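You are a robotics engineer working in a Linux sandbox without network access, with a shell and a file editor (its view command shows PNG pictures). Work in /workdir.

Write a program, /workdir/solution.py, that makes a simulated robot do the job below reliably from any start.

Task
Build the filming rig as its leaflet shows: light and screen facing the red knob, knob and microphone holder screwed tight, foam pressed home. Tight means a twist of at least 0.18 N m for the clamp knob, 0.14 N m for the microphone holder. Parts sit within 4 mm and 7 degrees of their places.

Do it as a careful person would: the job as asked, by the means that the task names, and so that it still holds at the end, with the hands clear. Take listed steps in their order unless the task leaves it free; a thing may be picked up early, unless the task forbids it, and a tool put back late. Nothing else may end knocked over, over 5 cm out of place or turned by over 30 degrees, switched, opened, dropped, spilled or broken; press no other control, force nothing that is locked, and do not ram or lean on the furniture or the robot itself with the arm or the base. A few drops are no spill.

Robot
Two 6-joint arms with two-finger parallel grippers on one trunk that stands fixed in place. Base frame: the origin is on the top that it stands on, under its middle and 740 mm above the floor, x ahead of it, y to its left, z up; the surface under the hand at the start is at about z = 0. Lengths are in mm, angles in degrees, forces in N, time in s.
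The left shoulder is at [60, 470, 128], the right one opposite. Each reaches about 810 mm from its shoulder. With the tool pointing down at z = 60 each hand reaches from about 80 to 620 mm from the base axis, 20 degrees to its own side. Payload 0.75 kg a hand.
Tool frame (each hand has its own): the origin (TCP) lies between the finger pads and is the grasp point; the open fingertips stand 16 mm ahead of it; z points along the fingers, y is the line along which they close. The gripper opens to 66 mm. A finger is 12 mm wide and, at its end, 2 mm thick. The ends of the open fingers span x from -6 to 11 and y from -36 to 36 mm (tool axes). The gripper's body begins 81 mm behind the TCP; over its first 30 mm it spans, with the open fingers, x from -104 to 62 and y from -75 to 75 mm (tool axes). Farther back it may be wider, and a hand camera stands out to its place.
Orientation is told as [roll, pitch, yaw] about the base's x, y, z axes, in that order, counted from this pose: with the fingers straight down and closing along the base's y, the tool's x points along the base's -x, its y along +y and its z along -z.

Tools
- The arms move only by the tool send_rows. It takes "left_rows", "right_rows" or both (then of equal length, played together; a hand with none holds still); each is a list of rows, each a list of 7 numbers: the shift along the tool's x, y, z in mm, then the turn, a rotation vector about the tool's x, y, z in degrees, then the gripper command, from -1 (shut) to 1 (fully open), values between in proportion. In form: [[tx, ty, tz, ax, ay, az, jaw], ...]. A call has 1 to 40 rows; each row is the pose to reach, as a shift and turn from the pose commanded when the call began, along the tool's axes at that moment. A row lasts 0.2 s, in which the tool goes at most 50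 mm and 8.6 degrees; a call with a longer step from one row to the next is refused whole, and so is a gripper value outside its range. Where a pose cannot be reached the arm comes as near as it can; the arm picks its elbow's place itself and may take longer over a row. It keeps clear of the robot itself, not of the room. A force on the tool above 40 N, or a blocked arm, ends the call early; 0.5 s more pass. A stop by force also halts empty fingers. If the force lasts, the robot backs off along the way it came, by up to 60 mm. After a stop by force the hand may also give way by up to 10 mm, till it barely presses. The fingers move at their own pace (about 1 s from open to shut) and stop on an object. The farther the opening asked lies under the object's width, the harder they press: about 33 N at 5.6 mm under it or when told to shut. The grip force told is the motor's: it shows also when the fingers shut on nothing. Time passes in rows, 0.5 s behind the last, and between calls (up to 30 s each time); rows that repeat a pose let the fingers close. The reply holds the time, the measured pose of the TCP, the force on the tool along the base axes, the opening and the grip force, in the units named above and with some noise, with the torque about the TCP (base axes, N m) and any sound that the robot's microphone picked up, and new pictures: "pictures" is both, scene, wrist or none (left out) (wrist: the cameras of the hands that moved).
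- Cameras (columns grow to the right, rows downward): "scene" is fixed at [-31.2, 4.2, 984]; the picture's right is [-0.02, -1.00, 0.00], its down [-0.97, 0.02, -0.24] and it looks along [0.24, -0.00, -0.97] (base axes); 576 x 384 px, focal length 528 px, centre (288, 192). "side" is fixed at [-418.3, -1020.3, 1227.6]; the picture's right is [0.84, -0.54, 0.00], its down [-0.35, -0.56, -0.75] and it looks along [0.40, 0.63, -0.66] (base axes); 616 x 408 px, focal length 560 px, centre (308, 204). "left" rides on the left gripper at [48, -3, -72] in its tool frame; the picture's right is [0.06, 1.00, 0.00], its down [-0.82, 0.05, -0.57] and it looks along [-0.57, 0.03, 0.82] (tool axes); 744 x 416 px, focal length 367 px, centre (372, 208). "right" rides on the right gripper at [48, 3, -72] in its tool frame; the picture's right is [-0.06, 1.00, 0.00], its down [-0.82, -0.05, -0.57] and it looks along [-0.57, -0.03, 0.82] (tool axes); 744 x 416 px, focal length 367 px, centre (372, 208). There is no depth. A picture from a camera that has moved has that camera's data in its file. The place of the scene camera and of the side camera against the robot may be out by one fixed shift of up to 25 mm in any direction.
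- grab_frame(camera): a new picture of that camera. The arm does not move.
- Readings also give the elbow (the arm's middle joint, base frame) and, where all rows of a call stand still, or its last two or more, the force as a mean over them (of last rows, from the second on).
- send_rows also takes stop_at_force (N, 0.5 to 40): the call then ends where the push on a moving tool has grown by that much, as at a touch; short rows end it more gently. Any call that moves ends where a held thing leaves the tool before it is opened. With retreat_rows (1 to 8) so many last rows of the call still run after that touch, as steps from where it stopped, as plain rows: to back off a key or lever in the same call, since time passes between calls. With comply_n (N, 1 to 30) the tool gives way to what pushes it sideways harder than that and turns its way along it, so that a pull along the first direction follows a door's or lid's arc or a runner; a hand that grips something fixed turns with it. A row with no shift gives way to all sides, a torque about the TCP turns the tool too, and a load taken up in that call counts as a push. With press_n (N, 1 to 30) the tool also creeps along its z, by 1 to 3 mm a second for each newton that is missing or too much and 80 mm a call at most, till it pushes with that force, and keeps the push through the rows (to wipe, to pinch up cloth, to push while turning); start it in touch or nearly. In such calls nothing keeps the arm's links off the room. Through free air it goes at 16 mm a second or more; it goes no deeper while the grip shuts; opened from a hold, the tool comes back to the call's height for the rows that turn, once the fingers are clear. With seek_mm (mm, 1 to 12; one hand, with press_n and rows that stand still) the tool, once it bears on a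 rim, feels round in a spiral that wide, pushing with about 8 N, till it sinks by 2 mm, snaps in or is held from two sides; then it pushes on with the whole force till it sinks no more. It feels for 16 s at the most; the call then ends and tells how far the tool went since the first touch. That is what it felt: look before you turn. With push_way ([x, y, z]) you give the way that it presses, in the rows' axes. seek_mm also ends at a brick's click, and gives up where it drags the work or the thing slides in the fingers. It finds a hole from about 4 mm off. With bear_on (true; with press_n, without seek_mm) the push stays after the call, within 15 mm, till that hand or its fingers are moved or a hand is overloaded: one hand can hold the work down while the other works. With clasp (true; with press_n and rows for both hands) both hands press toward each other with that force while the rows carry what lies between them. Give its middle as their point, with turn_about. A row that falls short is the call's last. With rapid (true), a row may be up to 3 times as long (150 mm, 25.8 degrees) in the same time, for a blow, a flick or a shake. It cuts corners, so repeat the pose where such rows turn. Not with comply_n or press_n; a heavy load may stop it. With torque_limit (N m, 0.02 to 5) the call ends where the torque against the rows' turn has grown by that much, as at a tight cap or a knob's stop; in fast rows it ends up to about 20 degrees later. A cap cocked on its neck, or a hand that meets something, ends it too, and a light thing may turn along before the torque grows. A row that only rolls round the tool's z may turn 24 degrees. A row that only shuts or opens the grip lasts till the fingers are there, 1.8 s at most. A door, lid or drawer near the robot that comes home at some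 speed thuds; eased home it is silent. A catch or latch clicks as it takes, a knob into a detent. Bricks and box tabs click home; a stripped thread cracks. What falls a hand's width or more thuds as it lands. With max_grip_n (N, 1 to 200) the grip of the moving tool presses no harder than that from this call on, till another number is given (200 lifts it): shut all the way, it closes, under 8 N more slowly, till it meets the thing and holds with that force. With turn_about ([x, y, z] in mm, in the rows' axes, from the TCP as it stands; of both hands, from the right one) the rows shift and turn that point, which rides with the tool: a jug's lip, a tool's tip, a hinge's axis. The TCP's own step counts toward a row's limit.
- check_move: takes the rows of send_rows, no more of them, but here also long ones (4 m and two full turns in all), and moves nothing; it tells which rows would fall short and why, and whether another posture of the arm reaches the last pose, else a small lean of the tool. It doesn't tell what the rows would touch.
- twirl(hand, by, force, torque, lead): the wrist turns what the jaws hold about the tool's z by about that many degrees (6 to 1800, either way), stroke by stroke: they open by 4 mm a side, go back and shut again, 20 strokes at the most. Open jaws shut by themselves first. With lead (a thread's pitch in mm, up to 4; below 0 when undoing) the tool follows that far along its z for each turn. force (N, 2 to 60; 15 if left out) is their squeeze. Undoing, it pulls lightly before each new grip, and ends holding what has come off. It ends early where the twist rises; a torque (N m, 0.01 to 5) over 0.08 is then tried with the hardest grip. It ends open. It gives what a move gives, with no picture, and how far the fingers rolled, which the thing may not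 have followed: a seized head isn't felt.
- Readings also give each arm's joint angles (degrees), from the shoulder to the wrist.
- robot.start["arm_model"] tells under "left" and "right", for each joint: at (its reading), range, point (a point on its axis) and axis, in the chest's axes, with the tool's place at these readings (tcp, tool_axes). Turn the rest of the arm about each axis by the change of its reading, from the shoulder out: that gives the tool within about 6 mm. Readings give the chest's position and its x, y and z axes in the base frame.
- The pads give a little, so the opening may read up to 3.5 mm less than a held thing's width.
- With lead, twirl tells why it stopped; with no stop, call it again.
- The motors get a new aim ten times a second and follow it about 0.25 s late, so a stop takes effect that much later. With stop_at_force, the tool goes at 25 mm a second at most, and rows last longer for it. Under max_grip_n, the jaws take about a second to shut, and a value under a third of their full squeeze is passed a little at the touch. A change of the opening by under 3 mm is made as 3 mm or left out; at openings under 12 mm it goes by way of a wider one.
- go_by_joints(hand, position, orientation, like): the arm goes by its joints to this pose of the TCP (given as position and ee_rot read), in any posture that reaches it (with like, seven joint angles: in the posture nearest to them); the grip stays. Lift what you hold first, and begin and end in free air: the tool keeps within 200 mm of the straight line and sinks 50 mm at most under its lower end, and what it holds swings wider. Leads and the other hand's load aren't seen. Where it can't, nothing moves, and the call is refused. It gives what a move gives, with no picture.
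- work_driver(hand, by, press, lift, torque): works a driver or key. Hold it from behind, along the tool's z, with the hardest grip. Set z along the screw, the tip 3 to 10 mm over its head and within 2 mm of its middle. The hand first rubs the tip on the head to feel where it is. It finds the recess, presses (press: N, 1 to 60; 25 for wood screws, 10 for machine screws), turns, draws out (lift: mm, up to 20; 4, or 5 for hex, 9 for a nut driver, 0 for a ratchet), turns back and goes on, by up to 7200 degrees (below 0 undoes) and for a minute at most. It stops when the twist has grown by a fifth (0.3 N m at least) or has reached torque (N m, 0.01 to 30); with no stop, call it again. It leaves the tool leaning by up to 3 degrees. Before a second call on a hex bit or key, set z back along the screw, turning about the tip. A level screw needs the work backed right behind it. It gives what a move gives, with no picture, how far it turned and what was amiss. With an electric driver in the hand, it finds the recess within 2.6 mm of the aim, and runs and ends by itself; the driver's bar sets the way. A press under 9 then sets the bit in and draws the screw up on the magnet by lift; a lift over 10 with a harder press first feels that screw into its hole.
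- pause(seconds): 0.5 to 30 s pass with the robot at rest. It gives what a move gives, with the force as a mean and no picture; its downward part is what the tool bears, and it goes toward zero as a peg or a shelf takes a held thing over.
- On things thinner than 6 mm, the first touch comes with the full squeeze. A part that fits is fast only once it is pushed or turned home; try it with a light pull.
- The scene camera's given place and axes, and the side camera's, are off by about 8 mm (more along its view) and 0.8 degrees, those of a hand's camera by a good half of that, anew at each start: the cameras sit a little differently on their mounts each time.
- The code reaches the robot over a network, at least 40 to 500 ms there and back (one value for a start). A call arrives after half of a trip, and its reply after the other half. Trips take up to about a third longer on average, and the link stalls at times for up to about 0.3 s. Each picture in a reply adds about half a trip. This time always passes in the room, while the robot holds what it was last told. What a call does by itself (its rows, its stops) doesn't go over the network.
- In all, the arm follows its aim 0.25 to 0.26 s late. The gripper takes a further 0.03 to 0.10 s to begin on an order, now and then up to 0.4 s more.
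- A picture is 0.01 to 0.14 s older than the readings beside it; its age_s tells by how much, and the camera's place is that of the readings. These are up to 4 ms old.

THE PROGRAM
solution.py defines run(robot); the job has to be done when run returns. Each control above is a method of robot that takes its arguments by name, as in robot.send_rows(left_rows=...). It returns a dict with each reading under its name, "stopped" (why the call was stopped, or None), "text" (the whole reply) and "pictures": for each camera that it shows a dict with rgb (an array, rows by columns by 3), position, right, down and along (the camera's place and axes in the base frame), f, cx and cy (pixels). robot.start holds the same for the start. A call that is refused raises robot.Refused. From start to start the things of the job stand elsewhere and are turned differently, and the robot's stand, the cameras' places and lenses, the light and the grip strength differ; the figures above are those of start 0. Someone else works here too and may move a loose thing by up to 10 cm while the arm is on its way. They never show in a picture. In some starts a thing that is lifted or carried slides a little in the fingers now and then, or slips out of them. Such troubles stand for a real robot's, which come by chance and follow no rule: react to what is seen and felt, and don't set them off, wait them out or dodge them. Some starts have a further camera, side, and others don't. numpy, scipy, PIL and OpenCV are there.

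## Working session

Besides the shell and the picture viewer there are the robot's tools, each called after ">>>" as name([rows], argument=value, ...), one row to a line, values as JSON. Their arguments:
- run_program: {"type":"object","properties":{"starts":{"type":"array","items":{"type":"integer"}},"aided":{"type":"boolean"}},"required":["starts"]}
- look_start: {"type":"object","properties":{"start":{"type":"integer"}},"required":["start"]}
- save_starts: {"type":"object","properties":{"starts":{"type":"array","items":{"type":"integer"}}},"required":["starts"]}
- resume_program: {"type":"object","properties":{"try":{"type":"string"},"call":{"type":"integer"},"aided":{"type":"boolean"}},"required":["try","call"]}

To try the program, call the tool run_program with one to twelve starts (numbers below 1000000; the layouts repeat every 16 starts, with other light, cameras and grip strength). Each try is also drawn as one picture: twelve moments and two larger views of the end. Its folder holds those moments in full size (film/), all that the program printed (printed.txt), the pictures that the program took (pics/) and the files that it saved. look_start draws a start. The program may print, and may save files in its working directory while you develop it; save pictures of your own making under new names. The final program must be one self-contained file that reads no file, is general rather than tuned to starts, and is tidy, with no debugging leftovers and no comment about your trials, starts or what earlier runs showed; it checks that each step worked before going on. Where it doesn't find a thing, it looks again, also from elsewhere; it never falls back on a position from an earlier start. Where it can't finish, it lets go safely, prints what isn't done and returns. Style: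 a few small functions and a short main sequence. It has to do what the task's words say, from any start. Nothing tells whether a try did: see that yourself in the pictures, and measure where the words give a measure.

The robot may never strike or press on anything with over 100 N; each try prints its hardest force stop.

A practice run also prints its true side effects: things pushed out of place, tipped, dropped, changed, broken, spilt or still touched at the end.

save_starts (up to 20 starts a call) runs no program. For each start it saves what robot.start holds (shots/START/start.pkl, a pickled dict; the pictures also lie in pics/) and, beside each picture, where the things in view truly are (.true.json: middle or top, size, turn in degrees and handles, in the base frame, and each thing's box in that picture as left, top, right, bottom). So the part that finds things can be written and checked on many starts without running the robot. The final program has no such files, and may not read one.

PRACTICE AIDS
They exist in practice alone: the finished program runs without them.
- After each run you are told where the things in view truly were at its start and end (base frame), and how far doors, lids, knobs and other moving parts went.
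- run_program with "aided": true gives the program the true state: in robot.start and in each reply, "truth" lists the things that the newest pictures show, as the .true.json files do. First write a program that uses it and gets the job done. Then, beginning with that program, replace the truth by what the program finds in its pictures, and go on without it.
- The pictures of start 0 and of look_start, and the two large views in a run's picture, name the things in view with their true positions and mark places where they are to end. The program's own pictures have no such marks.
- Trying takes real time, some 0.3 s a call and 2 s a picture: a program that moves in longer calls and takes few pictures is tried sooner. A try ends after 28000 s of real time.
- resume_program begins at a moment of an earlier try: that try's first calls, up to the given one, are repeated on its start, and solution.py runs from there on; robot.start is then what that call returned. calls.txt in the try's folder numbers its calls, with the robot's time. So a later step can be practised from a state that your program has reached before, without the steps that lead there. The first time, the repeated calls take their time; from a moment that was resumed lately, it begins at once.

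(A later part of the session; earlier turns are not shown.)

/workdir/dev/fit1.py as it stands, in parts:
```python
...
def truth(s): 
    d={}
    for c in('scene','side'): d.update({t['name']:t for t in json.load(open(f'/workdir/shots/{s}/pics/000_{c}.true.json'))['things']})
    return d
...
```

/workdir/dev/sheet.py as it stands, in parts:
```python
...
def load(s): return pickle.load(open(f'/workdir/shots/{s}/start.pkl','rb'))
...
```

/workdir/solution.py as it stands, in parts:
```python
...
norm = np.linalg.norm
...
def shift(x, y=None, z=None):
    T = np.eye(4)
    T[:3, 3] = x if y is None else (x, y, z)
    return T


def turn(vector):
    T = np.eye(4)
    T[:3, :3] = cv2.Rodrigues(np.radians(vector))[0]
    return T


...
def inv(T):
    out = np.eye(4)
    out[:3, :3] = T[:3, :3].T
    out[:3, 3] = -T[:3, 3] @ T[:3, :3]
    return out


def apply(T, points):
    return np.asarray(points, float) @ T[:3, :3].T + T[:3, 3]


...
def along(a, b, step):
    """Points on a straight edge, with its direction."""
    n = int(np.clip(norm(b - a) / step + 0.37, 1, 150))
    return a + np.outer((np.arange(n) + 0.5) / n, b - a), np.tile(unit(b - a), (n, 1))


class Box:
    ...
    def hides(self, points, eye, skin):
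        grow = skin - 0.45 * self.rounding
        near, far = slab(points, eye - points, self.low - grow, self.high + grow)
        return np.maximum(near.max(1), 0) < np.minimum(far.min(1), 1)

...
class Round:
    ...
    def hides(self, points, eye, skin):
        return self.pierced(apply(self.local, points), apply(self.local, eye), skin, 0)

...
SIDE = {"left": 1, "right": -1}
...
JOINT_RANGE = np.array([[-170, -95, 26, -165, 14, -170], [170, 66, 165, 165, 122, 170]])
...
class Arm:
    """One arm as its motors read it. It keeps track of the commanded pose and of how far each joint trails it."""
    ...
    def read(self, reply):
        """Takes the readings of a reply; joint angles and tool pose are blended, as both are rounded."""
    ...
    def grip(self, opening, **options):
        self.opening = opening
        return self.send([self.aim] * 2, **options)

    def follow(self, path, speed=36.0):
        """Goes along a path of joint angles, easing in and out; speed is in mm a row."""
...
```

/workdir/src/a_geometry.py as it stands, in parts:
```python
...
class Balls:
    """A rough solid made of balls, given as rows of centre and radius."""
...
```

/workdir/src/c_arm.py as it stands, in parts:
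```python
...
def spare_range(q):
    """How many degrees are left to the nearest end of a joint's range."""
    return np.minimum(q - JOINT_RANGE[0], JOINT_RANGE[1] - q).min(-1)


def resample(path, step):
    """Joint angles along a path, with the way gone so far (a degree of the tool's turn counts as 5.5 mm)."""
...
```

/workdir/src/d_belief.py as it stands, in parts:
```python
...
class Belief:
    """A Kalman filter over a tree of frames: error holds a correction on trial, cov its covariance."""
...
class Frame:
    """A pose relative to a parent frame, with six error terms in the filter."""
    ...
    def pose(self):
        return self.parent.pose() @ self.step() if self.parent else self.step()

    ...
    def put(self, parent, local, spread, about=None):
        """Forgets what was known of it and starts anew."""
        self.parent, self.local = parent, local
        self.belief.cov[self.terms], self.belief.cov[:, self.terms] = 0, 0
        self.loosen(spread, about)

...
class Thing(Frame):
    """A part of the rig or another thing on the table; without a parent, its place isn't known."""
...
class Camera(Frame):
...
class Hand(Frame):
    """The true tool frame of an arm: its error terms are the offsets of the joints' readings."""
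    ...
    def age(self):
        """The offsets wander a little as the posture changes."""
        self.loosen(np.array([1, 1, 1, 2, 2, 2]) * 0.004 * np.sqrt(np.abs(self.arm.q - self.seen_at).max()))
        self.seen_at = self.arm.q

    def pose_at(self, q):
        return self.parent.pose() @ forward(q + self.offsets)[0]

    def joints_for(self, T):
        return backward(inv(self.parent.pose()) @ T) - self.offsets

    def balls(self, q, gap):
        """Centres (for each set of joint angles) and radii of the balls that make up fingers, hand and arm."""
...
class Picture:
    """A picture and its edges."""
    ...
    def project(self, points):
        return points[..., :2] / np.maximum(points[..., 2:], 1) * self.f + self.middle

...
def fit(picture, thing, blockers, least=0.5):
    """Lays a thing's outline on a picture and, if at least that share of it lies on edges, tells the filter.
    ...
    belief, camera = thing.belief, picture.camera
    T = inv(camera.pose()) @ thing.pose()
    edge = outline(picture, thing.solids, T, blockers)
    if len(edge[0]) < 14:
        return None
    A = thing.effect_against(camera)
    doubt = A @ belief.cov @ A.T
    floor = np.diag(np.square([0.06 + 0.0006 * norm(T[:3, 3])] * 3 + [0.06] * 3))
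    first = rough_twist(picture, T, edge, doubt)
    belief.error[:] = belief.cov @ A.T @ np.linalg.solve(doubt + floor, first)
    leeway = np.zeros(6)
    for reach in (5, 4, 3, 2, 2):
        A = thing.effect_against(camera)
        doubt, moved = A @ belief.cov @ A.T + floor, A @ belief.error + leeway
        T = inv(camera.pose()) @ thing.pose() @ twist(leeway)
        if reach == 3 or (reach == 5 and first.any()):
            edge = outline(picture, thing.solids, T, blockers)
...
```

View /workdir/view/m.png

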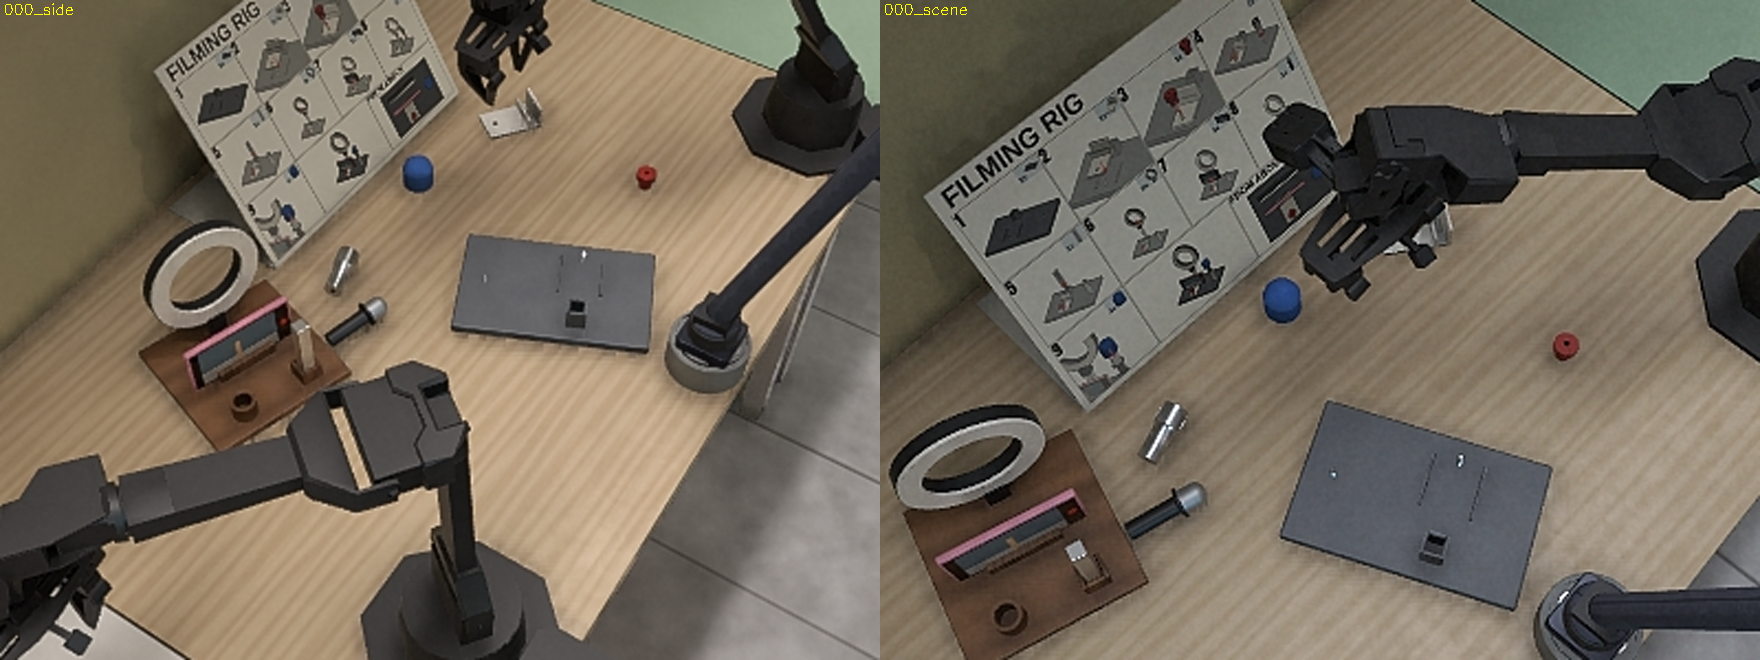

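```bash
cd /workdir && python - <<'EOF'
s=open('/workdir/src/d_belief.py').read()
s=s.replace('''    first = rough_twist''','''    ray = inv(T)[:3, 3] - edge[0].mean(0)
    floor[:3, :3] += np.outer(ray, ray) * 0.01 / (edge[0].var(0).sum() + 25)
    first = rough_twist''')
s+='''def camera_pose(shot):
    T = shift(shot["position"])
    T[:3, :3] = Rotation.from_matrix(np.transpose([shot["right"], shot["down"], shot["along"]])).as_matrix()
    return T


class Scene:
    """The robot and the things on its table."""

    def __init__(self, robot):
        self.robot, belief = robot, Belief()
        self.table = Frame(belief, None, np.eye(4))
        self.hands = [Hand(self.table, Arm(robot, name)) for name in SIDE]
        self.cameras = [Camera(name, belief, self.table, camera_pose(shot), (14, 14, 18, 0.8, 0.8, 0.8))
                        for name, shot in robot.start["pictures"].items() if name not in SIDE]
        self.things = {name: Thing(belief, name) for name in SOLIDS}

    def known(self):
        return [thing for thing in self.things.values() if thing.parent]

    def other(self, hand):
        return self.hands[hand is self.hands[0]]

    def blockers(self, camera, *apart):
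        """All that may hide something from a camera."""
        back = inv(camera.pose())
        found = [(thing.solids, back @ thing.pose(), -0.4) for thing in self.known() if thing not in apart]
        for hand in self.hands:
            found.append((hand.solids, back @ hand.pose(), 1.0))
            if camera is not hand.camera:
                found.append(([hand.body()], back, 3.0))
        return found + [([Balls(STAND)], back, 0.0)]

    def take(self, camera):
        for hand in self.hands:
            hand.age()
        return Picture(self.robot.grab_frame(camera=camera.name)["pictures"][camera.name], camera)

    def study(self, picture, things=None):
        """Fits the known things to a picture; tells for each one in sight how well it matched."""
        shares = {thing: fit(picture, thing, self.blockers(picture.camera, thing)) for thing in things or self.known()}
        return {thing: share for thing, share in shares.items() if share is not None}

    def look(self, camera, things=None):
        return self.study(self.take(camera), things)


'''
open('/workdir/src/d_belief.py','w').write(s)
EOF
cat > src/f_plan.py <<'EOF'
# ---------------------------------------------------------------- keeping clear

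class Setback(Exception):
    """A step didn't work out."""


class Room:
    """All that one hand has to keep clear of. A load is a thing and its pose in the hand."""

    def __init__(self, scene, hand, apart=(), others=None):
        self.hand, things = hand, [thing for thing in scene.known() if thing not in apart]
        self.load = [apply(thing.local, thing.skin) for thing in things if thing.parent is hand]
        self.things = [(thing, inv(thing.pose())) for thing in things if thing.parent is not hand]
        self.bodies = [scene.other(hand).body()] if others is None else others
        leaflet = scene.things["leaflet"]
        self.wall = leaflet.pose()[0, 3] + 200 if leaflet.parent else 560

    def distance(self, points):
        """How far points are from the table, the wall, the robot's stand and the things."""
        flat = points.reshape(-1, 3)
        least = np.minimum(np.minimum(flat[:, 2], self.wall - flat[:, 0]), Balls(STAND).distance(flat))
        for thing, back in self.things:
            local = apply(back, flat)
            near = norm(local - thing.middle, axis=1) < thing.radius + 70
            for solid in thing.solids if near.any() else ():
                least[near] = np.minimum(least[near], solid.distance(local[near]))
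        return least.reshape(points.shape[:-1])

    def clearance(self, q, gap=None):
        """The free space round arm, hand and load for each set of joint angles."""
        centres, radii = self.hand.balls(q, max(self.hand.arm.gap, self.hand.arm.opening) if gap is None else gap)
        own = norm(centres[:, -16:-12, None] - centres[:, None, -11:-8], axis=3).min((1, 2)) - 50
        for points in self.load:
            centres = np.hstack([centres, apply(self.hand.pose_at(np.atleast_2d(q)), points)])
            radii = np.r_[radii, np.zeros(len(points))]
        least = self.distance(centres)
        for body in self.bodies:
            least = np.minimum(least, body.distance(centres.reshape(-1, 3)).reshape(least.shape) - 0.5 * radii)
        return np.where(own < 0, own, (least - radii).min(1))

    def passable(self, a, b, margin):
        """Whether the straight way between two postures keeps a margin, which may shrink toward its ends."""
        path = resample([a, b], 18)
        free, gone = self.clearance(path), 3.0 * np.arange(len(path))
        return np.all(free > np.minimum(np.minimum(free[0] + gone, free[-1] + gone[::-1]), margin) - 3.1)

    def route(self, start, goal):
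        """Postures that lead from start to goal."""
        random = np.random.default_rng(0)
        for margin, count in ((28, 14), (28, 50), (16, 80)):
            if self.passable(start, goal, margin):
                return [goal]
            sides = []
            for end in (start, goal):
                raised = self.hand.joints_for(np.array([shift(Z * h) @ self.hand.pose_at(end) for h in (50, 100, 170)]))
                stops = raised[random.integers(3, size=count)] + random.normal(size=(count, 6)) * [10, 10, 12, 12, 12, 20]
                stops = np.clip(np.vstack([raised, stops - [0, 8, 0, 0, 0, 0]]), *JOINT_RANGE)
                sides.append([end] + [q for q in stops[self.clearance(stops) > margin] if self.passable(end, q, margin)])
            pairs = sorted(itertools.product(*sides), key=lambda pair: len(resample([start, *pair, goal], 10)))
            for a, b in pairs[:6 * count]:
                if self.passable(a, b, margin):
                    return [a, b, goal]
        raise Setback(f"the {self.hand.name} hand has no free way")


def travel(scene, hand, q):
    if not hand.arm.follow(Room(scene, hand).route(hand.arm.q, q)):
        raise Setback(f"the {hand.name} hand was stopped on its way")


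def upright(x, y, z, yaw, lean=0):
    """A tool pose with the fingers down, leaning toward the heading that its camera looks along."""
    return shift(x, y, z) @ turn(Z * yaw) @ turn(Y * (180 - lean))


def parking(hand):
    return hand.joints_for(upright(290, 490 * SIDE[hand.name], 320, -90 * SIDE[hand.name]))


def viewpoints(scene, hand, point, distances, others=None):
    """Free postures from which a hand's camera has a point in the part of its picture that no finger hides."""
    cameras = np.array([shift(point) @ turn(Z * yaw) @ turn(X * (slope + 90)) @ turn(Z * roll) @ shift(0, 0, -distance)
                        @ turn(X * -12) for yaw in range(0, 360, 20) for slope in (25, 40, 55, 70)
                        for roll in (0, 180) for distance in distances])
    q = hand.joints_for(cameras @ inv(hand.camera.local))
    q = q[spare_range(q) > 0]
    return q[Room(scene, hand, others=others).clearance(q) > 35] if len(q) else q


EOF
cat > dev/debug.py <<'EOF'

# ---------------------------------------------------------------- DEV
import pickle,os,time,json,traceback
np.set_printoptions(suppress=True,linewidth=220,precision=2)
TRUE={'filming rig base':'base','parts board':'board','leaflet':'leaflet','phone cradle':'cradle','clamp knob':'knob','microphone holder':'holder','square post':'post','ring light':'ring','phone':'phone','microphone':'microphone','foam cover':'foam'}
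class Dev: n=0;pic=None;marks=[];truth={};calls=0;t=0;draw=True;tag=''
def flush():
    p=Dev.pic
    if p is None: return
    line=' '.join('%s %.2f/%d%s'%(n[:4],s,len(uv),'!%d'%su if su>16 else '') for n,uv,g,s,su in Dev.marks)
    print('  pic',getattr(p,'n',0),p.camera.name,line)
    if Dev.draw:
        im=np.ascontiguousarray(np.clip(255*(p.rgb/255)**0.8,0,255).astype(np.uint8)[...,::-1]);im=cv2.resize(im,None,fx=2,fy=2,interpolation=cv2.INTER_CUBIC)
        for n,uv,g,s,su in Dev.marks:
            for a,b in zip(uv,g): cv2.circle(im,tuple(np.round((a*2+.5)*16).astype(int)),18,(0,255,0) if b>.5 else (0,255,255) if b>0 else (0,0,255),-1,cv2.LINE_AA,4)
        os.makedirs('dbg',exist_ok=True);cv2.imwrite('v%03d.jpg'%getattr(p,'n',0),im,[1,85])
    Dev.pic=None;Dev.marks=[]
def note(picture,thing,points,good,share,surprise):
    if picture is not Dev.pic: flush()
    Dev.pic=picture;Dev.marks.append((thing.name,picture.project(points),good,share,surprise))
def log(*a): flush();print('[%d %.0fs]'%(Dev.calls,Dev.t),*[round(float(x),2) if isinstance(x,(float,np.floating)) else x for x in a])
class Spy:
    def __init__(s,r): s.r=r;s.start=r.start;s.Refused=r.Refused;s.tape=[];s.see(r.start)
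    def see(s,o):
        for t in o.get('truth') or []:
            if t['name'] in TRUE: Dev.truth[TRUE[t['name']]]=t
        Dev.t=o.get('t',Dev.t)
    def __getattr__(s,k):
        def f(**kw):
            try: o=getattr(s.r,k)(**kw)
            except s.Refused as e: s.tape.append((k,kw,str(e)));raise
            s.see(o);Dev.calls+=1;s.tape.append((k,kw,o))
            if o.get('stopped'): log('STOP',k,o['stopped'])
            return o
        return f
_take=Scene.take
def take2(self,camera):
    p=_take(self,camera);Dev.n+=1;p.n=Dev.n;return p
Scene.take=take2
def true_pose(thing,t=None):
    t=t or Dev.truth[thing.name];R=turn(Z*t['yaw'])
    if thing.name=='leaflet': return shift(*t['centre'][:2],0)@R@shift(0,-96,1.5)@turn(X*-27)
    if t['tilt']>60: R=turn(Z*(t['yaw']+180))@turn(Y*t['tilt']);return shift(t['centre'])@R@shift(-thing.middle)
    return shift(*t['centre'][:2],t['foot_top_z'][0])@R@shift(-thing.middle*[1,1,0])
EOF
cat > dev/e7.py <<'EOF'
def run(robot):
    robot=Spy(robot);scene=Scene(robot);P=[]
    for s in robot.start['truth']: pass
    for hand in scene.hands:
        T=hand.pose();up=hand.joints_for(shift(0,0,320-T[2,3])@T)
        hand.arm.follow([hand.arm.q+[0,-12,0,0,8,0],parking(hand)])
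    robot.grab_frame(camera='scene')
    if 'board' not in Dev.truth: Dev.truth['board']=dict(Dev.truth['phone'],foot_top_z=[0,0])
    for n,th in scene.things.items():
        if n not in Dev.truth: print('no truth',n);continue
        T=true_pose(th)
        if n in('post','ring','phone'):
            th.put(scene.things['board'],shift(*dict(post=(50,-65,12),ring=(0,65,18),phone=(0,0,12))[n]),(.5,.5,.3,1,1,1))
        else: th.put(scene.table,T,(2,2,0,0,0,2) if Dev.truth[n]['tilt']<60 and n!='leaflet' else (4,4,1,2,2,5),shift(th.middle@T[:3,:3].T+T[:3,3]))
    def snap(c):
        p=scene.take(c)
        if c.parent is not scene.table: fit(p,c.parent,[],0.4)
        scene.study(p);P.append((p,[h.arm.q for h in scene.hands],[h.arm.gap for h in scene.hands]))
    for c in scene.cameras: snap(c)
    for hand in scene.hands:
        s=SIDE[hand.name]
        for g in (20,66):
            hand.arm.grip(g);fit(scene.take(hand.camera),hand,[],0.4)
        log(hand.camera.local[:3,3])
        for x,y,yaw,lean in ((280,270,-90,0),(150,160,-10,0),(370,190,-170,-10),(270,-20,90,-28),(330,60,-140,-15),(200,380,0,0)):
            q=hand.joints_for(upright(x,y*s,320,yaw*s,lean))
            log(q,spare_range(q),Room(scene,hand).clearance(q))
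            if spare_range(q)<0: continue
            travel(scene,hand,q);snap(hand.camera)
        log(hand.offsets,hand.parent.local[:3,3],hand.camera.local[:3,3])
    out=[]
    for p,qs,gs in P:
        for h,q,g in zip(scene.hands,qs,gs): h.arm.q,h.arm.gap=q,g
        out.append(dict(name=p.camera.name,C=p.camera.pose(),qs=qs,gs=gs))
    pickle.dump(dict(start=robot.start,tape=robot.tape,views=out,poses={n:t.pose() for n,t in scene.things.items()}),open('tape.pkl','wb'))
    flush();print(time.process_time());print(' '*3000)
EOF
cat src/[a-f]_*.py dev/debug.py dev/e7.py > solution.py
python - <<'EOF'
exec(open('/workdir/solution.py').read())
class R: start=pickle.load(open('/workdir/shots/0/start.pkl','rb'))
sc=Scene(R)
for hand in sc.hands:
    s=SIDE[hand.name];print(parking(hand))
    for x,y,yaw,lean in ((280,270,-90,0),(150,160,-10,0),(370,190,-170,-10),(270,-20,90,-28),(330,60,-140,-15),(200,380,0,0)):
        q=hand.joints_for(upright(x,y*s,320,yaw*s,lean));print(q,spare_range(q))
EOF
```

```text
[  4.97 -21.59  93.96  -0.   107.63  94.97]
[-42.27  -9.37  82.7   -0.   106.66  47.73] 14.33734516738835
[-73.81  -4.47  77.41   0.   107.05 -63.81] 13.945390449923678
[-46.04  11.2   58.11   8.57 104.9  126.59] 16.102947958924474
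[ -62.08   22.84   44.63  -12.71   87.43 -154.34] 13.656765582472588
[-62.53  41.16  11.22  19.07 129.35  89.4 ] -16.775
[-32.74 -33.02 101.97   0.   111.04 -32.74] 9.957013992920864
[ -4.97 -21.59  93.96   0.   107.63 -94.97]
[ 42.27  -9.37  82.7    0.   106.66 -47.73] 14.33734516738835
[ 73.81  -4.47  77.41  -0.   107.05  63.81] 13.945390449923678
[  46.04   11.2    58.11   -8.57  104.9  -126.59] 16.102947958924474
[ 62.08  22.84  44.63  12.71  87.43 154.34] 13.656765582472588
[ 62.53  41.16  11.22 -19.07 129.35 -89.4 ] -16.775
[ 32.74 -33.02 101.97  -0.   111.04  32.74] 9.957013992920864
```

```bash
cd /workdir && sed -i 's/(330,60,-140,-15)/(330,240,-110,22)/' dev/e7.py && cat src/[a-f]_*.py dev/debug.py dev/e7.py > solution.py
```

```text
(no output)
```

>>> run_program(starts=[0,14], aided=true)

```text
start 0: the program ran to its end; ended at 102 s after 39 calls; force stops 0; side effects: none; picture: runs/008_start0/film.png
truly, at the start (base frame, mm): filming rig base middle [272.0, -69.0, 22.0], turned 179.0 degrees; square post middle [181.0, 113.0, 60.0], turned -56.0 degrees; ring light middle [261.0, 227.0, 104.0], turned -56.0 degrees; phone cradle middle [43.0, -121.0, 17.0], turned -34.0 degrees; phone middle [208.0, 191.0, 47.0], turned -56.0 degrees; microphone middle [277.0, 94.0, 45.0], turned -21.0 degrees; clamp knob middle [281.0, -249.0, 13.0], turned 106.0 degrees; microphone holder middle [147.0, -244.0, 14.0], turned -112.0 degrees; foam cover middle [369.0, -291.0, 21.0], turned -9.0 degrees; leaflet middle [525.0, -94.0, 133.0], turned -89.0 degrees; parts board middle [208.0, 191.0, 20.0], turned -56.0 degrees
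truly, at the end (base frame, mm): filming rig base middle [272.0, -69.0, 22.0], turned 179.0 degrees; square post middle [181.0, 113.0, 60.0], turned -56.0 degrees; ring light middle [261.0, 227.0, 104.0], turned -56.0 degrees; phone cradle middle [43.0, -121.0, 17.0], turned -34.0 degrees; phone middle [208.0, 191.0, 47.0], turned -56.0 degrees; microphone middle [277.0, 94.0, 45.0], turned -21.0 degrees; clamp knob middle [281.0, -249.0, 13.0], turned 106.0 degrees; microphone holder middle [147.0, -244.0, 14.0], turned -112.0 degrees; foam cover middle [369.0, -291.0, 21.0], turned -9.0 degrees; parts board middle [208.0, 191.0, 20.0], turned -56.0 degrees

start 14: the program ran to its end; ended at 101 s after 39 calls; force stops 0; side effects: none; picture: runs/008_start14/film.png
truly, at the start (base frame, mm): filming rig base middle [210.0, 9.0, 22.0], turned 24.0 degrees; square post middle [400.0, 287.0, 60.0], turned -109.0 degrees; ring light middle [539.0, 293.0, 104.0], turned -109.0 degrees; phone cradle middle [428.0, -241.0, 17.0], turned 143.0 degrees; phone middle [477.0, 314.0, 47.0], turned -109.0 degrees; microphone middle [395.0, 190.0, 15.0], turned -22.0 degrees; clamp knob middle [203.0, -232.0, 13.0], turned 95.0 degrees; microphone holder middle [460.0, 134.0, 14.0], turned 106.0 degrees; foam cover middle [473.0, -68.0, 21.0], turned -136.0 degrees; label feeder middle [260.0, 908.0, 38.0], turned -90.0 degrees; leaflet middle [627.0, -45.0, 133.0], turned -92.0 degrees
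truly, at the end (base frame, mm): filming rig base middle [210.0, 9.0, 22.0], turned 24.0 degrees; square post middle [400.0, 287.0, 60.0], turned -109.0 degrees; ring light middle [539.0, 293.0, 104.0], turned -109.0 degrees; phone cradle middle [428.0, -241.0, 17.0], turned 143.0 degrees; phone middle [477.0, 314.0, 47.0], turned -109.0 degrees; microphone middle [395.0, 190.0, 15.0], turned -22.0 degrees; clamp knob middle [203.0, -232.0, 13.0], turned 95.0 degrees; microphone holder middle [460.0, 134.0, 14.0], turned 106.0 degrees; foam cover middle [473.0, -68.0, 21.0], turned -136.0 degrees; parts board middle [477.0, 314.0, 20.0], turned -109.0 degrees
```

```bash
cd /workdir && cut -c1-250 runs/008_start0/printed.txt | sed 's/  */ /g' | head -60
```

```text
 pic 1 scene base 0.94/235 boar 0.93/185 leaf 0.91/101 crad 0.96/122 knob 1.00/28 hold 0.89/40 post 1.00/38 ring 0.99/231 phon 0.89/47 micr 1.00/50 foam 1.00/22
 pic 2 side base 0.88/139 boar 0.93/101 leaf 1.00/81 crad 0.97/69 knob 0.75/24 post 1.00/22 ring 0.97/125 phon 0.96/27 micr 1.00/34 foam 1.00/16
 pic 3 left left 1.00/275
 pic 4 left left 0.98/240
[9 15s] [ 43.52 -6.91 -66.7 ]
[9 15s] [-42.27 -9.37 82.7 0. 106.66 47.73] 14.34 [109.52]
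 pic 5 left left 0.99/240 base 0.95/291 boar 0.86/207 leaf 1.00/82 crad 0.84/57 knob 1.00/33 hold 0.99/36 post 0.95/67 ring 0.95/457 phon 0.98/67 micr 0.93/64 foam 1.00/23
[11 18s] [-75.33 -5.22 77.81 -0.28 104.27 -66.63] 16.73 [109.95]
 pic 6 left left 0.98/240 base 0.96/116 boar 0.96/205 leaf 1.00/68 post 0.91/73 ring 0.92/400 phon 1.00/83 micr 0.96/85
[13 22s] [-47.07 9.68 59.82 8.36 101.72 124.2 ] 19.28 [107.26]
 pic 7 left left 1.00/240 base 0.93/114 boar 0.86/211 leaf 1.00/77 crad 0.90/106 post 1.00/60 ring 0.97/395 phon 0.97/51 micr 0.98/85
[15 30s] [ -63.14 21.53 46.38 -12.66 83.73 -156.39] 11.61 [101.95]
 pic 8 left left 0.98/240 base 0.96/357 boar 0.89/237 leaf 1.00/36 crad 0.86/163 post 1.00/52 ring 0.98/96 phon 1.00/44 micr 0.94/81
[18 42s] [-29.09 -4.35 79.87 -22.46 97.06 74.84] 23.94 [109.62]
 pic 9 left left 0.98/240 base 0.97/301 boar 0.95/69 leaf 1.00/57 crad 0.88/76 knob 0.98/34 hold 0.92/37 post 1.00/67 ring 0.89/114 micr 0.92/76 foam 1.00/23
[20 50s] [-34.23 -34.42 102.54 -0.36 108.75 -35.61] 12.25 [103.34]
 pic 10 left left 0.98/240 base 0.78/19 boar 0.90/120 ring 1.00/142 phon 0.99/38 micr 0.85/77
[22 56s] [ 0.01 0.21 -0.03 0.31 2.78 1.32] [ 68.52 469.98 127.84] [ 43.44 -6.79 -66.63]
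 pic 11 right righ 1.00/261
 pic 12 right righ 0.99/233
[26 60s] [ 47.79 1.7 -70.18]
[26 60s] [ 42.27 -9.37 82.7 -0. 106.66 -47.73] 14.34 [109.52]
 pic 13 right righ 1.00/233 base 0.84/337 boar 0.86/192 leaf 0.99/141 crad 0.99/36 knob 1.00/45 hold 0.67/70 post 0.86/48 ring 0.91/122 phon 0.86/47 micr 0.85/65 foam 1.00/24
[28 64s] [ 74.02 -4.98 77.8 0.69 106.39 63.54] 14.61 [109.4]
 pic 14 right righ 1.00/233 base 0.87/349 boar 0.88/110 leaf 1.00/131 knob 0.94/44 hold 0.61/39 post 0.89/57 phon 0.94/16 foam 1.00/14
[30 68s] [ 45.97 10.67 58.75 -7.8 104.09 -127.04] 16.91 [105.97]
 pic 15 right righ 1.00/233 base 0.85/300 leaf 1.00/122 crad 0.75/143 knob 1.00/43 hold 0.81/57 foam 1.00/44
[32 76s] [ 62.01 22.17 45.54 13.61 86.52 153.64] 14.36 [100.16]
 pic 16 right righ 0.98/233 base 0.85/381 boar 0.82/199 leaf 1.00/98 knob 0.94/20 hold 0.53/36 post 0.87/70 phon 0.76/32 micr 0.88/75
[35 87s] [ 28.05 -3.03 78.58 23.05 99.71 -77.63] 21.29 [108.58]
 pic 17 right righ 0.95/233 base 0.87/320 boar 0.91/186 leaf 1.00/56 crad 0.87/123 post 0.83/48 ring 0.89/248 phon 0.82/47 micr 0.78/66
[37 96s] [ 32.21 -33.34 102.15 0.84 110.44 31.69] 10.56 [104.81]
 pic 18 right righ 1.00/233 base 0.77/178 leaf 1.00/57 knob 0.91/46 foam 1.00/38
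[39 102s] [ 0.16 0.13 -0.14 -0.93 0.54 0.57] [ 60.24 -468.31 127.88] [ 47.77 1.64 -70.27]
6.130820898
 
```

>>> run_program(starts=[1,2,3,6,7,8,9,10,12,13,15], aided=true)

```text
start 1: the program did not end by itself; ended at 100 s after 39 calls; force stops 0; side effects: none; picture: runs/009_start1/film.png
truly, at the start (base frame, mm): filming rig base middle [328.0, -37.0, 22.0], turned -80.0 degrees; square post middle [304.0, 176.0, 60.0], turned -90.0 degrees; ring light middle [434.0, 226.0, 104.0], turned -90.0 degrees; phone cradle middle [214.0, -368.0, 17.0], turned -113.0 degrees; phone middle [369.0, 226.0, 47.0], turned -90.0 degrees; microphone middle [211.0, 200.0, 45.0], turned -52.0 degrees; clamp knob middle [478.0, -185.0, 13.0], turned -105.0 degrees; microphone holder middle [309.0, -279.0, 14.0], turned 2.0 degrees; foam cover middle [173.0, -195.0, 21.0], turned 72.0 degrees; parts board middle [369.0, 226.0, 20.0], turned -90.0 degrees; leaflet middle [616.0, -215.0, 133.0], turned -89.0 degrees
truly, at the end (base frame, mm): filming rig base middle [328.0, -37.0, 22.0], turned -80.0 degrees; square post middle [304.0, 176.0, 60.0], turned -90.0 degrees; ring light middle [434.0, 226.0, 104.0], turned -90.0 degrees; phone cradle middle [214.0, -368.0, 17.0], turned -113.0 degrees; phone middle [369.0, 226.0, 47.0], turned -90.0 degrees; microphone middle [211.0, 200.0, 45.0], turned -52.0 degrees; clamp knob middle [478.0, -185.0, 13.0], turned -105.0 degrees; microphone holder middle [309.0, -279.0, 14.0], turned 2.0 degrees; foam cover middle [173.0, -195.0, 21.0], turned 72.0 degrees; parts board middle [369.0, 226.0, 20.0], turned -90.0 degrees
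ld 0.91/28 post 1.00/19 ring 0.99/122 phon 0.91/24 micr 1.00/32
  pic 3 left left 0.99/256
  pic 4 left left 0.99/230
[9 15s] [ 47.95  -0.28 -72.34]
[9 15s] [-42.27  -9.37  82.7   -0.   106.66  47.73] 14.34 [109.52]
  pic 5 left left 0.98/231 base 0.93/302 boar 0.89/235 leaf 1.00/50 crad 0.98/94 knob 1.00/36 hold 0.95/40 post 0.84/70 ring 0.98/292 phon 1.00/63 micr 0.96/83 foam 1.00/25
[11 18s] [-74.19  -4.6   77.18  -0.07 106.8  -62.5 ] 14.2 [109.]
  pic 6 left left 0.97/230 base 0.94/183 boar 0.94/207 leaf 1.00/46 post 0.94/50 ring 0.97/306 phon 0.92/40 micr 0.99/81 foam 1.00/23
[13 22s] [-46.3   11.1   57.97   8.49 104.61 128.08] 16.39 [105.09]
  pic 7 left left 1.00/231 base 0.88/194 boar 0.83/295 post 0.95/70 ring 0.90/156 phon 0.99/83 micr 0.99/82
[15 30s] [ -62.28   22.84   44.4   -12.84   87.03 -152.77] 15.23 [99.44]
  pic 8 left left 0.98/230 base 0.97/362 boar 0.98/167 leaf 1.00/27 post 0.78/60 ring 0.98/106 phon 0.92/32 micr 0.96/71 foam 1.00/20
[18 41s] [-28.56  -2.84  78.23 -22.35  99.86  78.4 ] 21.14 [108.77]
  pic 9 left left 1.00/230 base 0.90/311 leaf 1.00/49 crad 0.96/94 hold 0.89/42 ring 0.66/42 foam 1.00/28
[20 50s] [-33.11 -33.1  101.75  -0.19 110.69 -31.42] 10.31 [104.87]
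  pic 10 left left 1.00/230 base 0.85/69 boar 0.88/216 post 0.95/47 ring 0.97/189 phon 0.95/30 micr 0.98/48
[22 56s] [-0.06 -0.08  0.19  0.22  0.4  -1.79] [ 61.76 470.34 127.43] [ 47.94  -0.22 -72.41]
  pic 11 right righ 1.00/234
  pic 12 right righ 1.00/221
[26 59s] [ 44.65   3.17 -77.35]
[26 59s] [ 42.27  -9.37  82.7    0.   106.66 -47.73] 14.34 [109.52]
  pic 13 right righ 0.99/221 base 0.92/302 boar 0.97/187 leaf 1.00/31 knob 0.99/43 hold 0.82/40 post 0.99/41 ring 0.95/117 phon 1.00/44 micr 0.97/58 foam 1.00/39
[28 62s] [ 75.3   -4.82  77.5   -0.69 104.15  70.47] 16.85 [109.94]
  pic 14 right righ 0.99/221 base 0.92/233 leaf 1.00/82 crad 0.93/142 knob 0.96/42 hold 0.93/33 micr 0.82/19 foam 1.00/42
[30 67s] [  47.13    9.57   60.     -9.28  101.61 -120.14] 19.39 [107.64]
  pic 15 right righ 1.00/221 base 0.98/226 boar 1.00/43 hold 0.72/63 phon 0.93/14 foam 1.00/38
[32 75s] [ 63.26  21.5   46.27  11.8   83.78 160.56] 7.44 [102.08]
  pic 16 right righ 1.00/221 base 0.98/356 boar 1.00/87 hold 0.82/17 phon 1.00/16 foam 1.00/37
[35 86s] [ 29.4   -4.38  79.89  21.56  96.99 -70.64] 24.01 [110.33]
  pic 17 right righ 0.99/221 base 0.92/265 boar 0.89/176 leaf 1.00/47 post 1.00/44 phon 0.85/60 micr 0.96/59
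[37 94s] [ 34.58 -34.45 102.65  -0.63 108.69  40.06] 12.31 [104.06]

start 2: the program ran to its end; ended at 107 s after 39 calls; force stops 0; side effects: none; picture: runs/009_start2/film.png
truly, at the start (base frame, mm): filming rig base middle [212.0, -42.0, 22.0], turned -2.0 degrees; square post middle [261.0, 107.0, 60.0], turned -83.0 degrees; ring light middle [384.0, 172.0, 104.0], turned -83.0 degrees; phone cradle middle [439.0, -15.0, 17.0], turned -10.0 degrees; phone middle [320.0, 164.0, 47.0], turned -83.0 degrees; microphone middle [198.0, 269.0, 45.0], turned 75.0 degrees; clamp knob middle [402.0, -123.0, 13.0], turned 176.0 degrees; microphone holder middle [423.0, -282.0, 14.0], turned 118.0 degrees; foam cover middle [246.0, -198.0, 21.0], turned 3.0 degrees; parts board middle [320.0, 164.0, 20.0], turned -83.0 degrees; leaflet middle [618.0, -152.0, 133.0], turned -88.0 degrees
truly, at the end (base frame, mm): filming rig base middle [212.0, -42.0, 22.0], turned -2.0 degrees; square post middle [261.0, 107.0, 60.0], turned -83.0 degrees; ring light middle [384.0, 172.0, 104.0], turned -83.0 degrees; phone cradle middle [439.0, -15.0, 17.0], turned -10.0 degrees; phone middle [320.0, 164.0, 47.0], turned -83.0 degrees; microphone middle [198.0, 269.0, 45.0], turned 75.0 degrees; clamp knob middle [402.0, -123.0, 13.0], turned 176.0 degrees; microphone holder middle [423.0, -282.0, 14.0], turned 118.0 degrees; foam cover middle [246.0, -198.0, 21.0], turned 3.0 degrees; parts board middle [320.0, 164.0, 20.0], turned -83.0 degrees

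start 3: the program ran to its end; ended at 117 s after 39 calls; force stops 0; side effects: none; picture: runs/009_start3/film.png
truly, at the start (base frame, mm): filming rig base middle [375.0, -47.0, 22.0], turned 92.0 degrees; square post middle [391.0, 168.0, 60.0], turned -72.0 degrees; ring light middle [499.0, 256.0, 104.0], turned -72.0 degrees; phone cradle middle [299.0, -250.0, 17.0], turned -154.0 degrees; phone middle [437.0, 236.0, 47.0], turned -72.0 degrees; microphone middle [202.0, 245.0, 45.0], turned 104.0 degrees; clamp knob middle [109.0, -232.0, 13.0], turned 163.0 degrees; microphone holder middle [244.0, 61.0, 14.0], turned 54.0 degrees; foam cover middle [391.0, -248.0, 21.0], turned -143.0 degrees; parts board middle [437.0, 236.0, 20.0], turned -72.0 degrees; leaflet middle [628.0, -158.0, 133.0], turned -89.0 degrees
truly, at the end (base frame, mm): filming rig base middle [375.0, -47.0, 22.0], turned 92.0 degrees; square post middle [391.0, 168.0, 60.0], turned -72.0 degrees; ring light middle [499.0, 256.0, 104.0], turned -72.0 degrees; phone cradle middle [299.0, -250.0, 17.0], turned -154.0 degrees; phone middle [437.0, 236.0, 47.0], turned -72.0 degrees; microphone middle [202.0, 245.0, 45.0], turned 104.0 degrees; clamp knob middle [109.0, -232.0, 13.0], turned 163.0 degrees; microphone holder middle [244.0, 61.0, 14.0], turned 54.0 degrees; foam cover middle [391.0, -248.0, 21.0], turned -143.0 degrees; parts board middle [437.0, 236.0, 20.0], turned -72.0 degrees

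start 6: the program ran to its end; ended at 103 s after 39 calls; force stops 0; side effects: none; picture: runs/009_start6/film.png
truly, at the start (base frame, mm): filming rig base middle [188.0, -101.0, 22.0], turned -64.0 degrees; square post middle [385.0, 166.0, 60.0], turned -61.0 degrees; ring light middle [475.0, 272.0, 104.0], turned -61.0 degrees; phone cradle middle [456.0, 30.0, 17.0], turned 57.0 degrees; phone middle [418.0, 241.0, 47.0], turned -61.0 degrees; microphone middle [244.0, 254.0, 45.0], turned 5.0 degrees; clamp knob middle [326.0, -414.0, 13.0], turned 54.0 degrees; microphone holder middle [392.0, -71.0, 14.0], turned 97.0 degrees; foam cover middle [196.0, -296.0, 21.0], turned 85.0 degrees; parts board middle [418.0, 241.0, 20.0], turned -61.0 degrees; leaflet middle [628.0, -160.0, 133.0], turned -87.0 degrees
truly, at the end (base frame, mm): filming rig base middle [188.0, -101.0, 22.0], turned -64.0 degrees; square post middle [385.0, 166.0, 60.0], turned -61.0 degrees; ring light middle [475.0, 272.0, 104.0], turned -61.0 degrees; phone cradle middle [456.0, 30.0, 17.0], turned 57.0 degrees; phone middle [418.0, 241.0, 47.0], turned -61.0 degrees; microphone middle [244.0, 254.0, 45.0], turned 5.0 degrees; clamp knob middle [326.0, -414.0, 13.0], turned 54.0 degrees; microphone holder middle [392.0, -71.0, 14.0], turned 97.0 degrees; foam cover middle [196.0, -296.0, 21.0], turned 85.0 degrees; parts board middle [418.0, 241.0, 20.0], turned -61.0 degrees

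start 7: the program ran to its end; ended at 104 s after 39 calls; force stops 0; side effects: none; picture: runs/009_start7/film.png
truly, at the start (base frame, mm): filming rig base middle [234.0, -31.0, 22.0], turned 176.0 degrees; square post middle [364.0, 168.0, 60.0], turned -69.0 degrees; ring light middle [468.0, 260.0, 104.0], turned -69.0 degrees; phone cradle middle [305.0, -421.0, 17.0], turned 46.0 degrees; phone middle [407.0, 237.0, 47.0], turned -69.0 degrees; microphone middle [229.0, 204.0, 45.0], turned 3.0 degrees; clamp knob middle [108.0, -256.0, 13.0], turned 178.0 degrees; microphone holder middle [385.0, -171.0, 14.0], turned -50.0 degrees; foam cover middle [415.0, -313.0, 21.0], turned -145.0 degrees; parts board middle [407.0, 237.0, 20.0], turned -69.0 degrees; leaflet middle [601.0, -126.0, 133.0], turned -92.0 degrees
truly, at the end (base frame, mm): filming rig base middle [234.0, -31.0, 22.0], turned 176.0 degrees; square post middle [364.0, 168.0, 60.0], turned -69.0 degrees; ring light middle [468.0, 260.0, 104.0], turned -69.0 degrees; phone cradle middle [305.0, -421.0, 17.0], turned 46.0 degrees; phone middle [407.0, 237.0, 47.0], turned -69.0 degrees; microphone middle [229.0, 204.0, 45.0], turned 3.0 degrees; clamp knob middle [108.0, -256.0, 13.0], turned 178.0 degrees; microphone holder middle [385.0, -171.0, 14.0], turned -50.0 degrees; foam cover middle [415.0, -313.0, 21.0], turned -145.0 degrees; parts board middle [407.0, 237.0, 20.0], turned -69.0 degrees

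start 8: the program ran to its end; ended at 113 s after 39 calls; force stops 0; side effects: none; picture: runs/009_start8/film.png
truly, at the start (base frame, mm): filming rig base middle [211.0, -48.0, 22.0], turned 9.0 degrees; square post middle [218.0, 136.0, 60.0], turned -94.0 degrees; ring light middle [351.0, 177.0, 104.0], turned -94.0 degrees; phone cradle middle [146.0, -277.0, 17.0], turned -56.0 degrees; phone middle [287.0, 181.0, 47.0], turned -94.0 degrees; microphone middle [147.0, 112.0, 45.0], turned -156.0 degrees; clamp knob middle [366.0, -392.0, 13.0], turned -177.0 degrees; microphone holder middle [262.0, -262.0, 14.0], turned 103.0 degrees; foam cover middle [326.0, -269.0, 21.0], turned -4.0 degrees; parts board middle [287.0, 181.0, 20.0], turned -94.0 degrees; leaflet middle [528.0, -139.0, 133.0], turned -89.0 degrees
truly, at the end (base frame, mm): filming rig base middle [211.0, -48.0, 22.0], turned 9.0 degrees; square post middle [218.0, 136.0, 60.0], turned -94.0 degrees; ring light middle [351.0, 177.0, 104.0], turned -94.0 degrees; phone cradle middle [146.0, -277.0, 17.0], turned -56.0 degrees; phone middle [287.0, 181.0, 47.0], turned -94.0 degrees; microphone middle [147.0, 112.0, 45.0], turned -156.0 degrees; clamp knob middle [366.0, -392.0, 13.0], turned -177.0 degrees; microphone holder middle [262.0, -262.0, 14.0], turned 103.0 degrees; foam cover middle [326.0, -269.0, 21.0], turned -4.0 degrees; parts board middle [287.0, 181.0, 20.0], turned -94.0 degrees

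start 9: the program ran to its end; ended at 102 s after 39 calls; force stops 0; side effects: none; picture: runs/009_start9/film.png
truly, at the start (base frame, mm): filming rig base middle [352.0, -18.0, 22.0], turned -96.0 degrees; square post middle [384.0, 221.0, 60.0], turned -105.0 degrees; ring light middle [523.0, 237.0, 104.0], turned -105.0 degrees; phone cradle middle [180.0, -127.0, 17.0], turned -162.0 degrees; phone middle [460.0, 253.0, 47.0], turned -105.0 degrees; microphone middle [511.0, 70.0, 45.0], turned 65.0 degrees; clamp knob middle [281.0, -371.0, 13.0], turned 63.0 degrees; microphone holder middle [308.0, -427.0, 14.0], turned 179.0 degrees; foam cover middle [375.0, -250.0, 21.0], turned -118.0 degrees; parts board middle [460.0, 253.0, 20.0], turned -105.0 degrees; leaflet middle [608.0, -236.0, 133.0], turned -86.0 degrees
truly, at the end (base frame, mm): filming rig base middle [352.0, -18.0, 22.0], turned -96.0 degrees; square post middle [384.0, 221.0, 60.0], turned -105.0 degrees; ring light middle [523.0, 237.0, 104.0], turned -105.0 degrees; phone cradle middle [180.0, -127.0, 17.0], turned -162.0 degrees; phone middle [460.0, 253.0, 47.0], turned -105.0 degrees; microphone middle [511.0, 70.0, 45.0], turned 65.0 degrees; clamp knob middle [281.0, -371.0, 13.0], turned 63.0 degrees; microphone holder middle [308.0, -427.0, 14.0], turned 179.0 degrees; foam cover middle [375.0, -250.0, 21.0], turned -118.0 degrees; parts board middle [460.0, 253.0, 20.0], turned -105.0 degrees

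start 10: the program ran to its end; ended at 102 s after 39 calls; force stops 0; side effects: none; picture: runs/009_start10/film.png
truly, at the start (base frame, mm): filming rig base middle [288.0, -129.0, 22.0], turned -31.0 degrees; square post middle [279.0, 87.0, 60.0], turned -61.0 degrees; ring light middle [369.0, 193.0, 104.0], turned -61.0 degrees; phone cradle middle [276.0, -388.0, 17.0], turned -66.0 degrees; phone middle [312.0, 162.0, 47.0], turned -61.0 degrees; microphone middle [532.0, 236.0, 45.0], turned 21.0 degrees; clamp knob middle [473.0, -86.0, 13.0], turned -141.0 degrees; microphone holder middle [365.0, -473.0, 14.0], turned 65.0 degrees; foam cover middle [433.0, -310.0, 21.0], turned -63.0 degrees; parts board middle [312.0, 162.0, 20.0], turned -61.0 degrees; leaflet middle [631.0, -183.0, 133.0], turned -89.0 degrees
truly, at the end (base frame, mm): filming rig base middle [288.0, -129.0, 22.0], turned -31.0 degrees; square post middle [279.0, 87.0, 60.0], turned -61.0 degrees; ring light middle [369.0, 193.0, 104.0], turned -61.0 degrees; phone cradle middle [276.0, -388.0, 17.0], turned -66.0 degrees; phone middle [312.0, 162.0, 47.0], turned -61.0 degrees; microphone middle [532.0, 236.0, 45.0], turned 21.0 degrees; clamp knob middle [473.0, -86.0, 13.0], turned -141.0 degrees; microphone holder middle [365.0, -473.0, 14.0], turned 65.0 degrees; foam cover middle [433.0, -310.0, 21.0], turned -63.0 degrees; parts board middle [312.0, 162.0, 20.0], turned -61.0 degrees

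start 12: the program ran to its end; ended at 113 s after 39 calls; force stops 0; side effects: none; picture: runs/009_start12/film.png
truly, at the start (base frame, mm): filming rig base middle [212.0, 21.0, 22.0], turned 79.0 degrees; square post middle [372.0, 209.0, 60.0], turned -105.0 degrees; ring light middle [511.0, 224.0, 104.0], turned -105.0 degrees; phone cradle middle [284.0, -207.0, 17.0], turned 74.0 degrees; phone middle [448.0, 241.0, 47.0], turned -105.0 degrees; microphone middle [402.0, 88.0, 45.0], turned -99.0 degrees; clamp knob middle [170.0, -260.0, 13.0], turned 158.0 degrees; microphone holder middle [387.0, -228.0, 14.0], turned -1.0 degrees; foam cover middle [123.0, -197.0, 21.0], turned -80.0 degrees; leaflet middle [560.0, -131.0, 133.0], turned -86.0 degrees; parts board middle [448.0, 241.0, 20.0], turned -105.0 degrees
truly, at the end (base frame, mm): filming rig base middle [212.0, 21.0, 22.0], turned 79.0 degrees; square post middle [372.0, 209.0, 60.0], turned -105.0 degrees; ring light middle [511.0, 224.0, 104.0], turned -105.0 degrees; phone cradle middle [284.0, -207.0, 17.0], turned 74.0 degrees; phone middle [448.0, 241.0, 47.0], turned -105.0 degrees; microphone middle [402.0, 88.0, 45.0], turned -99.0 degrees; clamp knob middle [170.0, -260.0, 13.0], turned 158.0 degrees; microphone holder middle [387.0, -228.0, 14.0], turned -1.0 degrees; foam cover middle [123.0, -197.0, 21.0], turned -80.0 degrees; parts board middle [448.0, 241.0, 20.0], turned -105.0 degrees

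start 13: the program ran to its end; ended at 117 s after 39 calls; force stops 0; side effects: none; picture: runs/009_start13/film.png
truly, at the start (base frame, mm): filming rig base middle [233.0, -62.0, 22.0], turned 91.0 degrees; square post middle [97.0, 180.0, 60.0], turned -94.0 degrees; ring light middle [231.0, 220.0, 104.0], turned -94.0 degrees; phone cradle middle [180.0, -275.0, 17.0], turned -19.0 degrees; phone middle [166.0, 225.0, 47.0], turned -94.0 degrees; microphone middle [58.0, 117.0, 45.0], turned -148.0 degrees; clamp knob middle [261.0, -232.0, 13.0], turned 56.0 degrees; microphone holder middle [39.0, -215.0, 14.0], turned 70.0 degrees; foam cover middle [100.0, -320.0, 21.0], turned 176.0 degrees; leaflet middle [451.0, -204.0, 133.0], turned -96.0 degrees; parts board middle [166.0, 225.0, 20.0], turned -94.0 degrees
truly, at the end (base frame, mm): filming rig base middle [233.0, -62.0, 22.0], turned 91.0 degrees; square post middle [97.0, 180.0, 60.0], turned -94.0 degrees; ring light middle [231.0, 220.0, 104.0], turned -94.0 degrees; phone cradle middle [180.0, -275.0, 17.0], turned -19.0 degrees; phone middle [166.0, 225.0, 47.0], turned -94.0 degrees; microphone middle [58.0, 117.0, 45.0], turned -148.0 degrees; clamp knob middle [261.0, -232.0, 13.0], turned 56.0 degrees; microphone holder middle [39.0, -215.0, 14.0], turned 70.0 degrees; foam cover middle [100.0, -320.0, 21.0], turned 176.0 degrees; parts board middle [166.0, 225.0, 20.0], turned -94.0 degrees; leaflet middle [451.0, -204.0, 133.0], turned -96.0 degrees

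start 15: the program ran to its end; ended at 119 s after 39 calls; force stops 0; side effects: none; picture: runs/009_start15/film.png
truly, at the start (base frame, mm): filming rig base middle [271.0, -26.0, 22.0], turned 175.0 degrees; square post middle [195.0, 182.0, 60.0], turned -110.0 degrees; ring light middle [334.0, 183.0, 104.0], turned -110.0 degrees; phone cradle middle [424.0, -405.0, 17.0], turned -110.0 degrees; phone middle [273.0, 206.0, 47.0], turned -110.0 degrees; microphone middle [212.0, 104.0, 45.0], turned -145.0 degrees; clamp knob middle [402.0, -206.0, 13.0], turned 122.0 degrees; microphone holder middle [358.0, -285.0, 14.0], turned 58.0 degrees; foam cover middle [293.0, -189.0, 21.0], turned 103.0 degrees; parts board middle [273.0, 206.0, 20.0], turned -110.0 degrees; leaflet middle [626.0, -193.0, 133.0], turned -92.0 degrees
truly, at the end (base frame, mm): filming rig base middle [271.0, -26.0, 22.0], turned 175.0 degrees; square post middle [195.0, 182.0, 60.0], turned -110.0 degrees; ring light middle [334.0, 183.0, 104.0], turned -110.0 degrees; phone cradle middle [424.0, -405.0, 17.0], turned -110.0 degrees; phone middle [273.0, 206.0, 47.0], turned -110.0 degrees; microphone middle [212.0, 104.0, 45.0], turned -145.0 degrees; clamp knob middle [402.0, -206.0, 13.0], turned 122.0 degrees; microphone holder middle [358.0, -285.0, 14.0], turned 58.0 degrees; foam cover middle [293.0, -189.0, 21.0], turned 103.0 degrees; parts board middle [273.0, 206.0, 20.0], turned -110.0 degrees
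```

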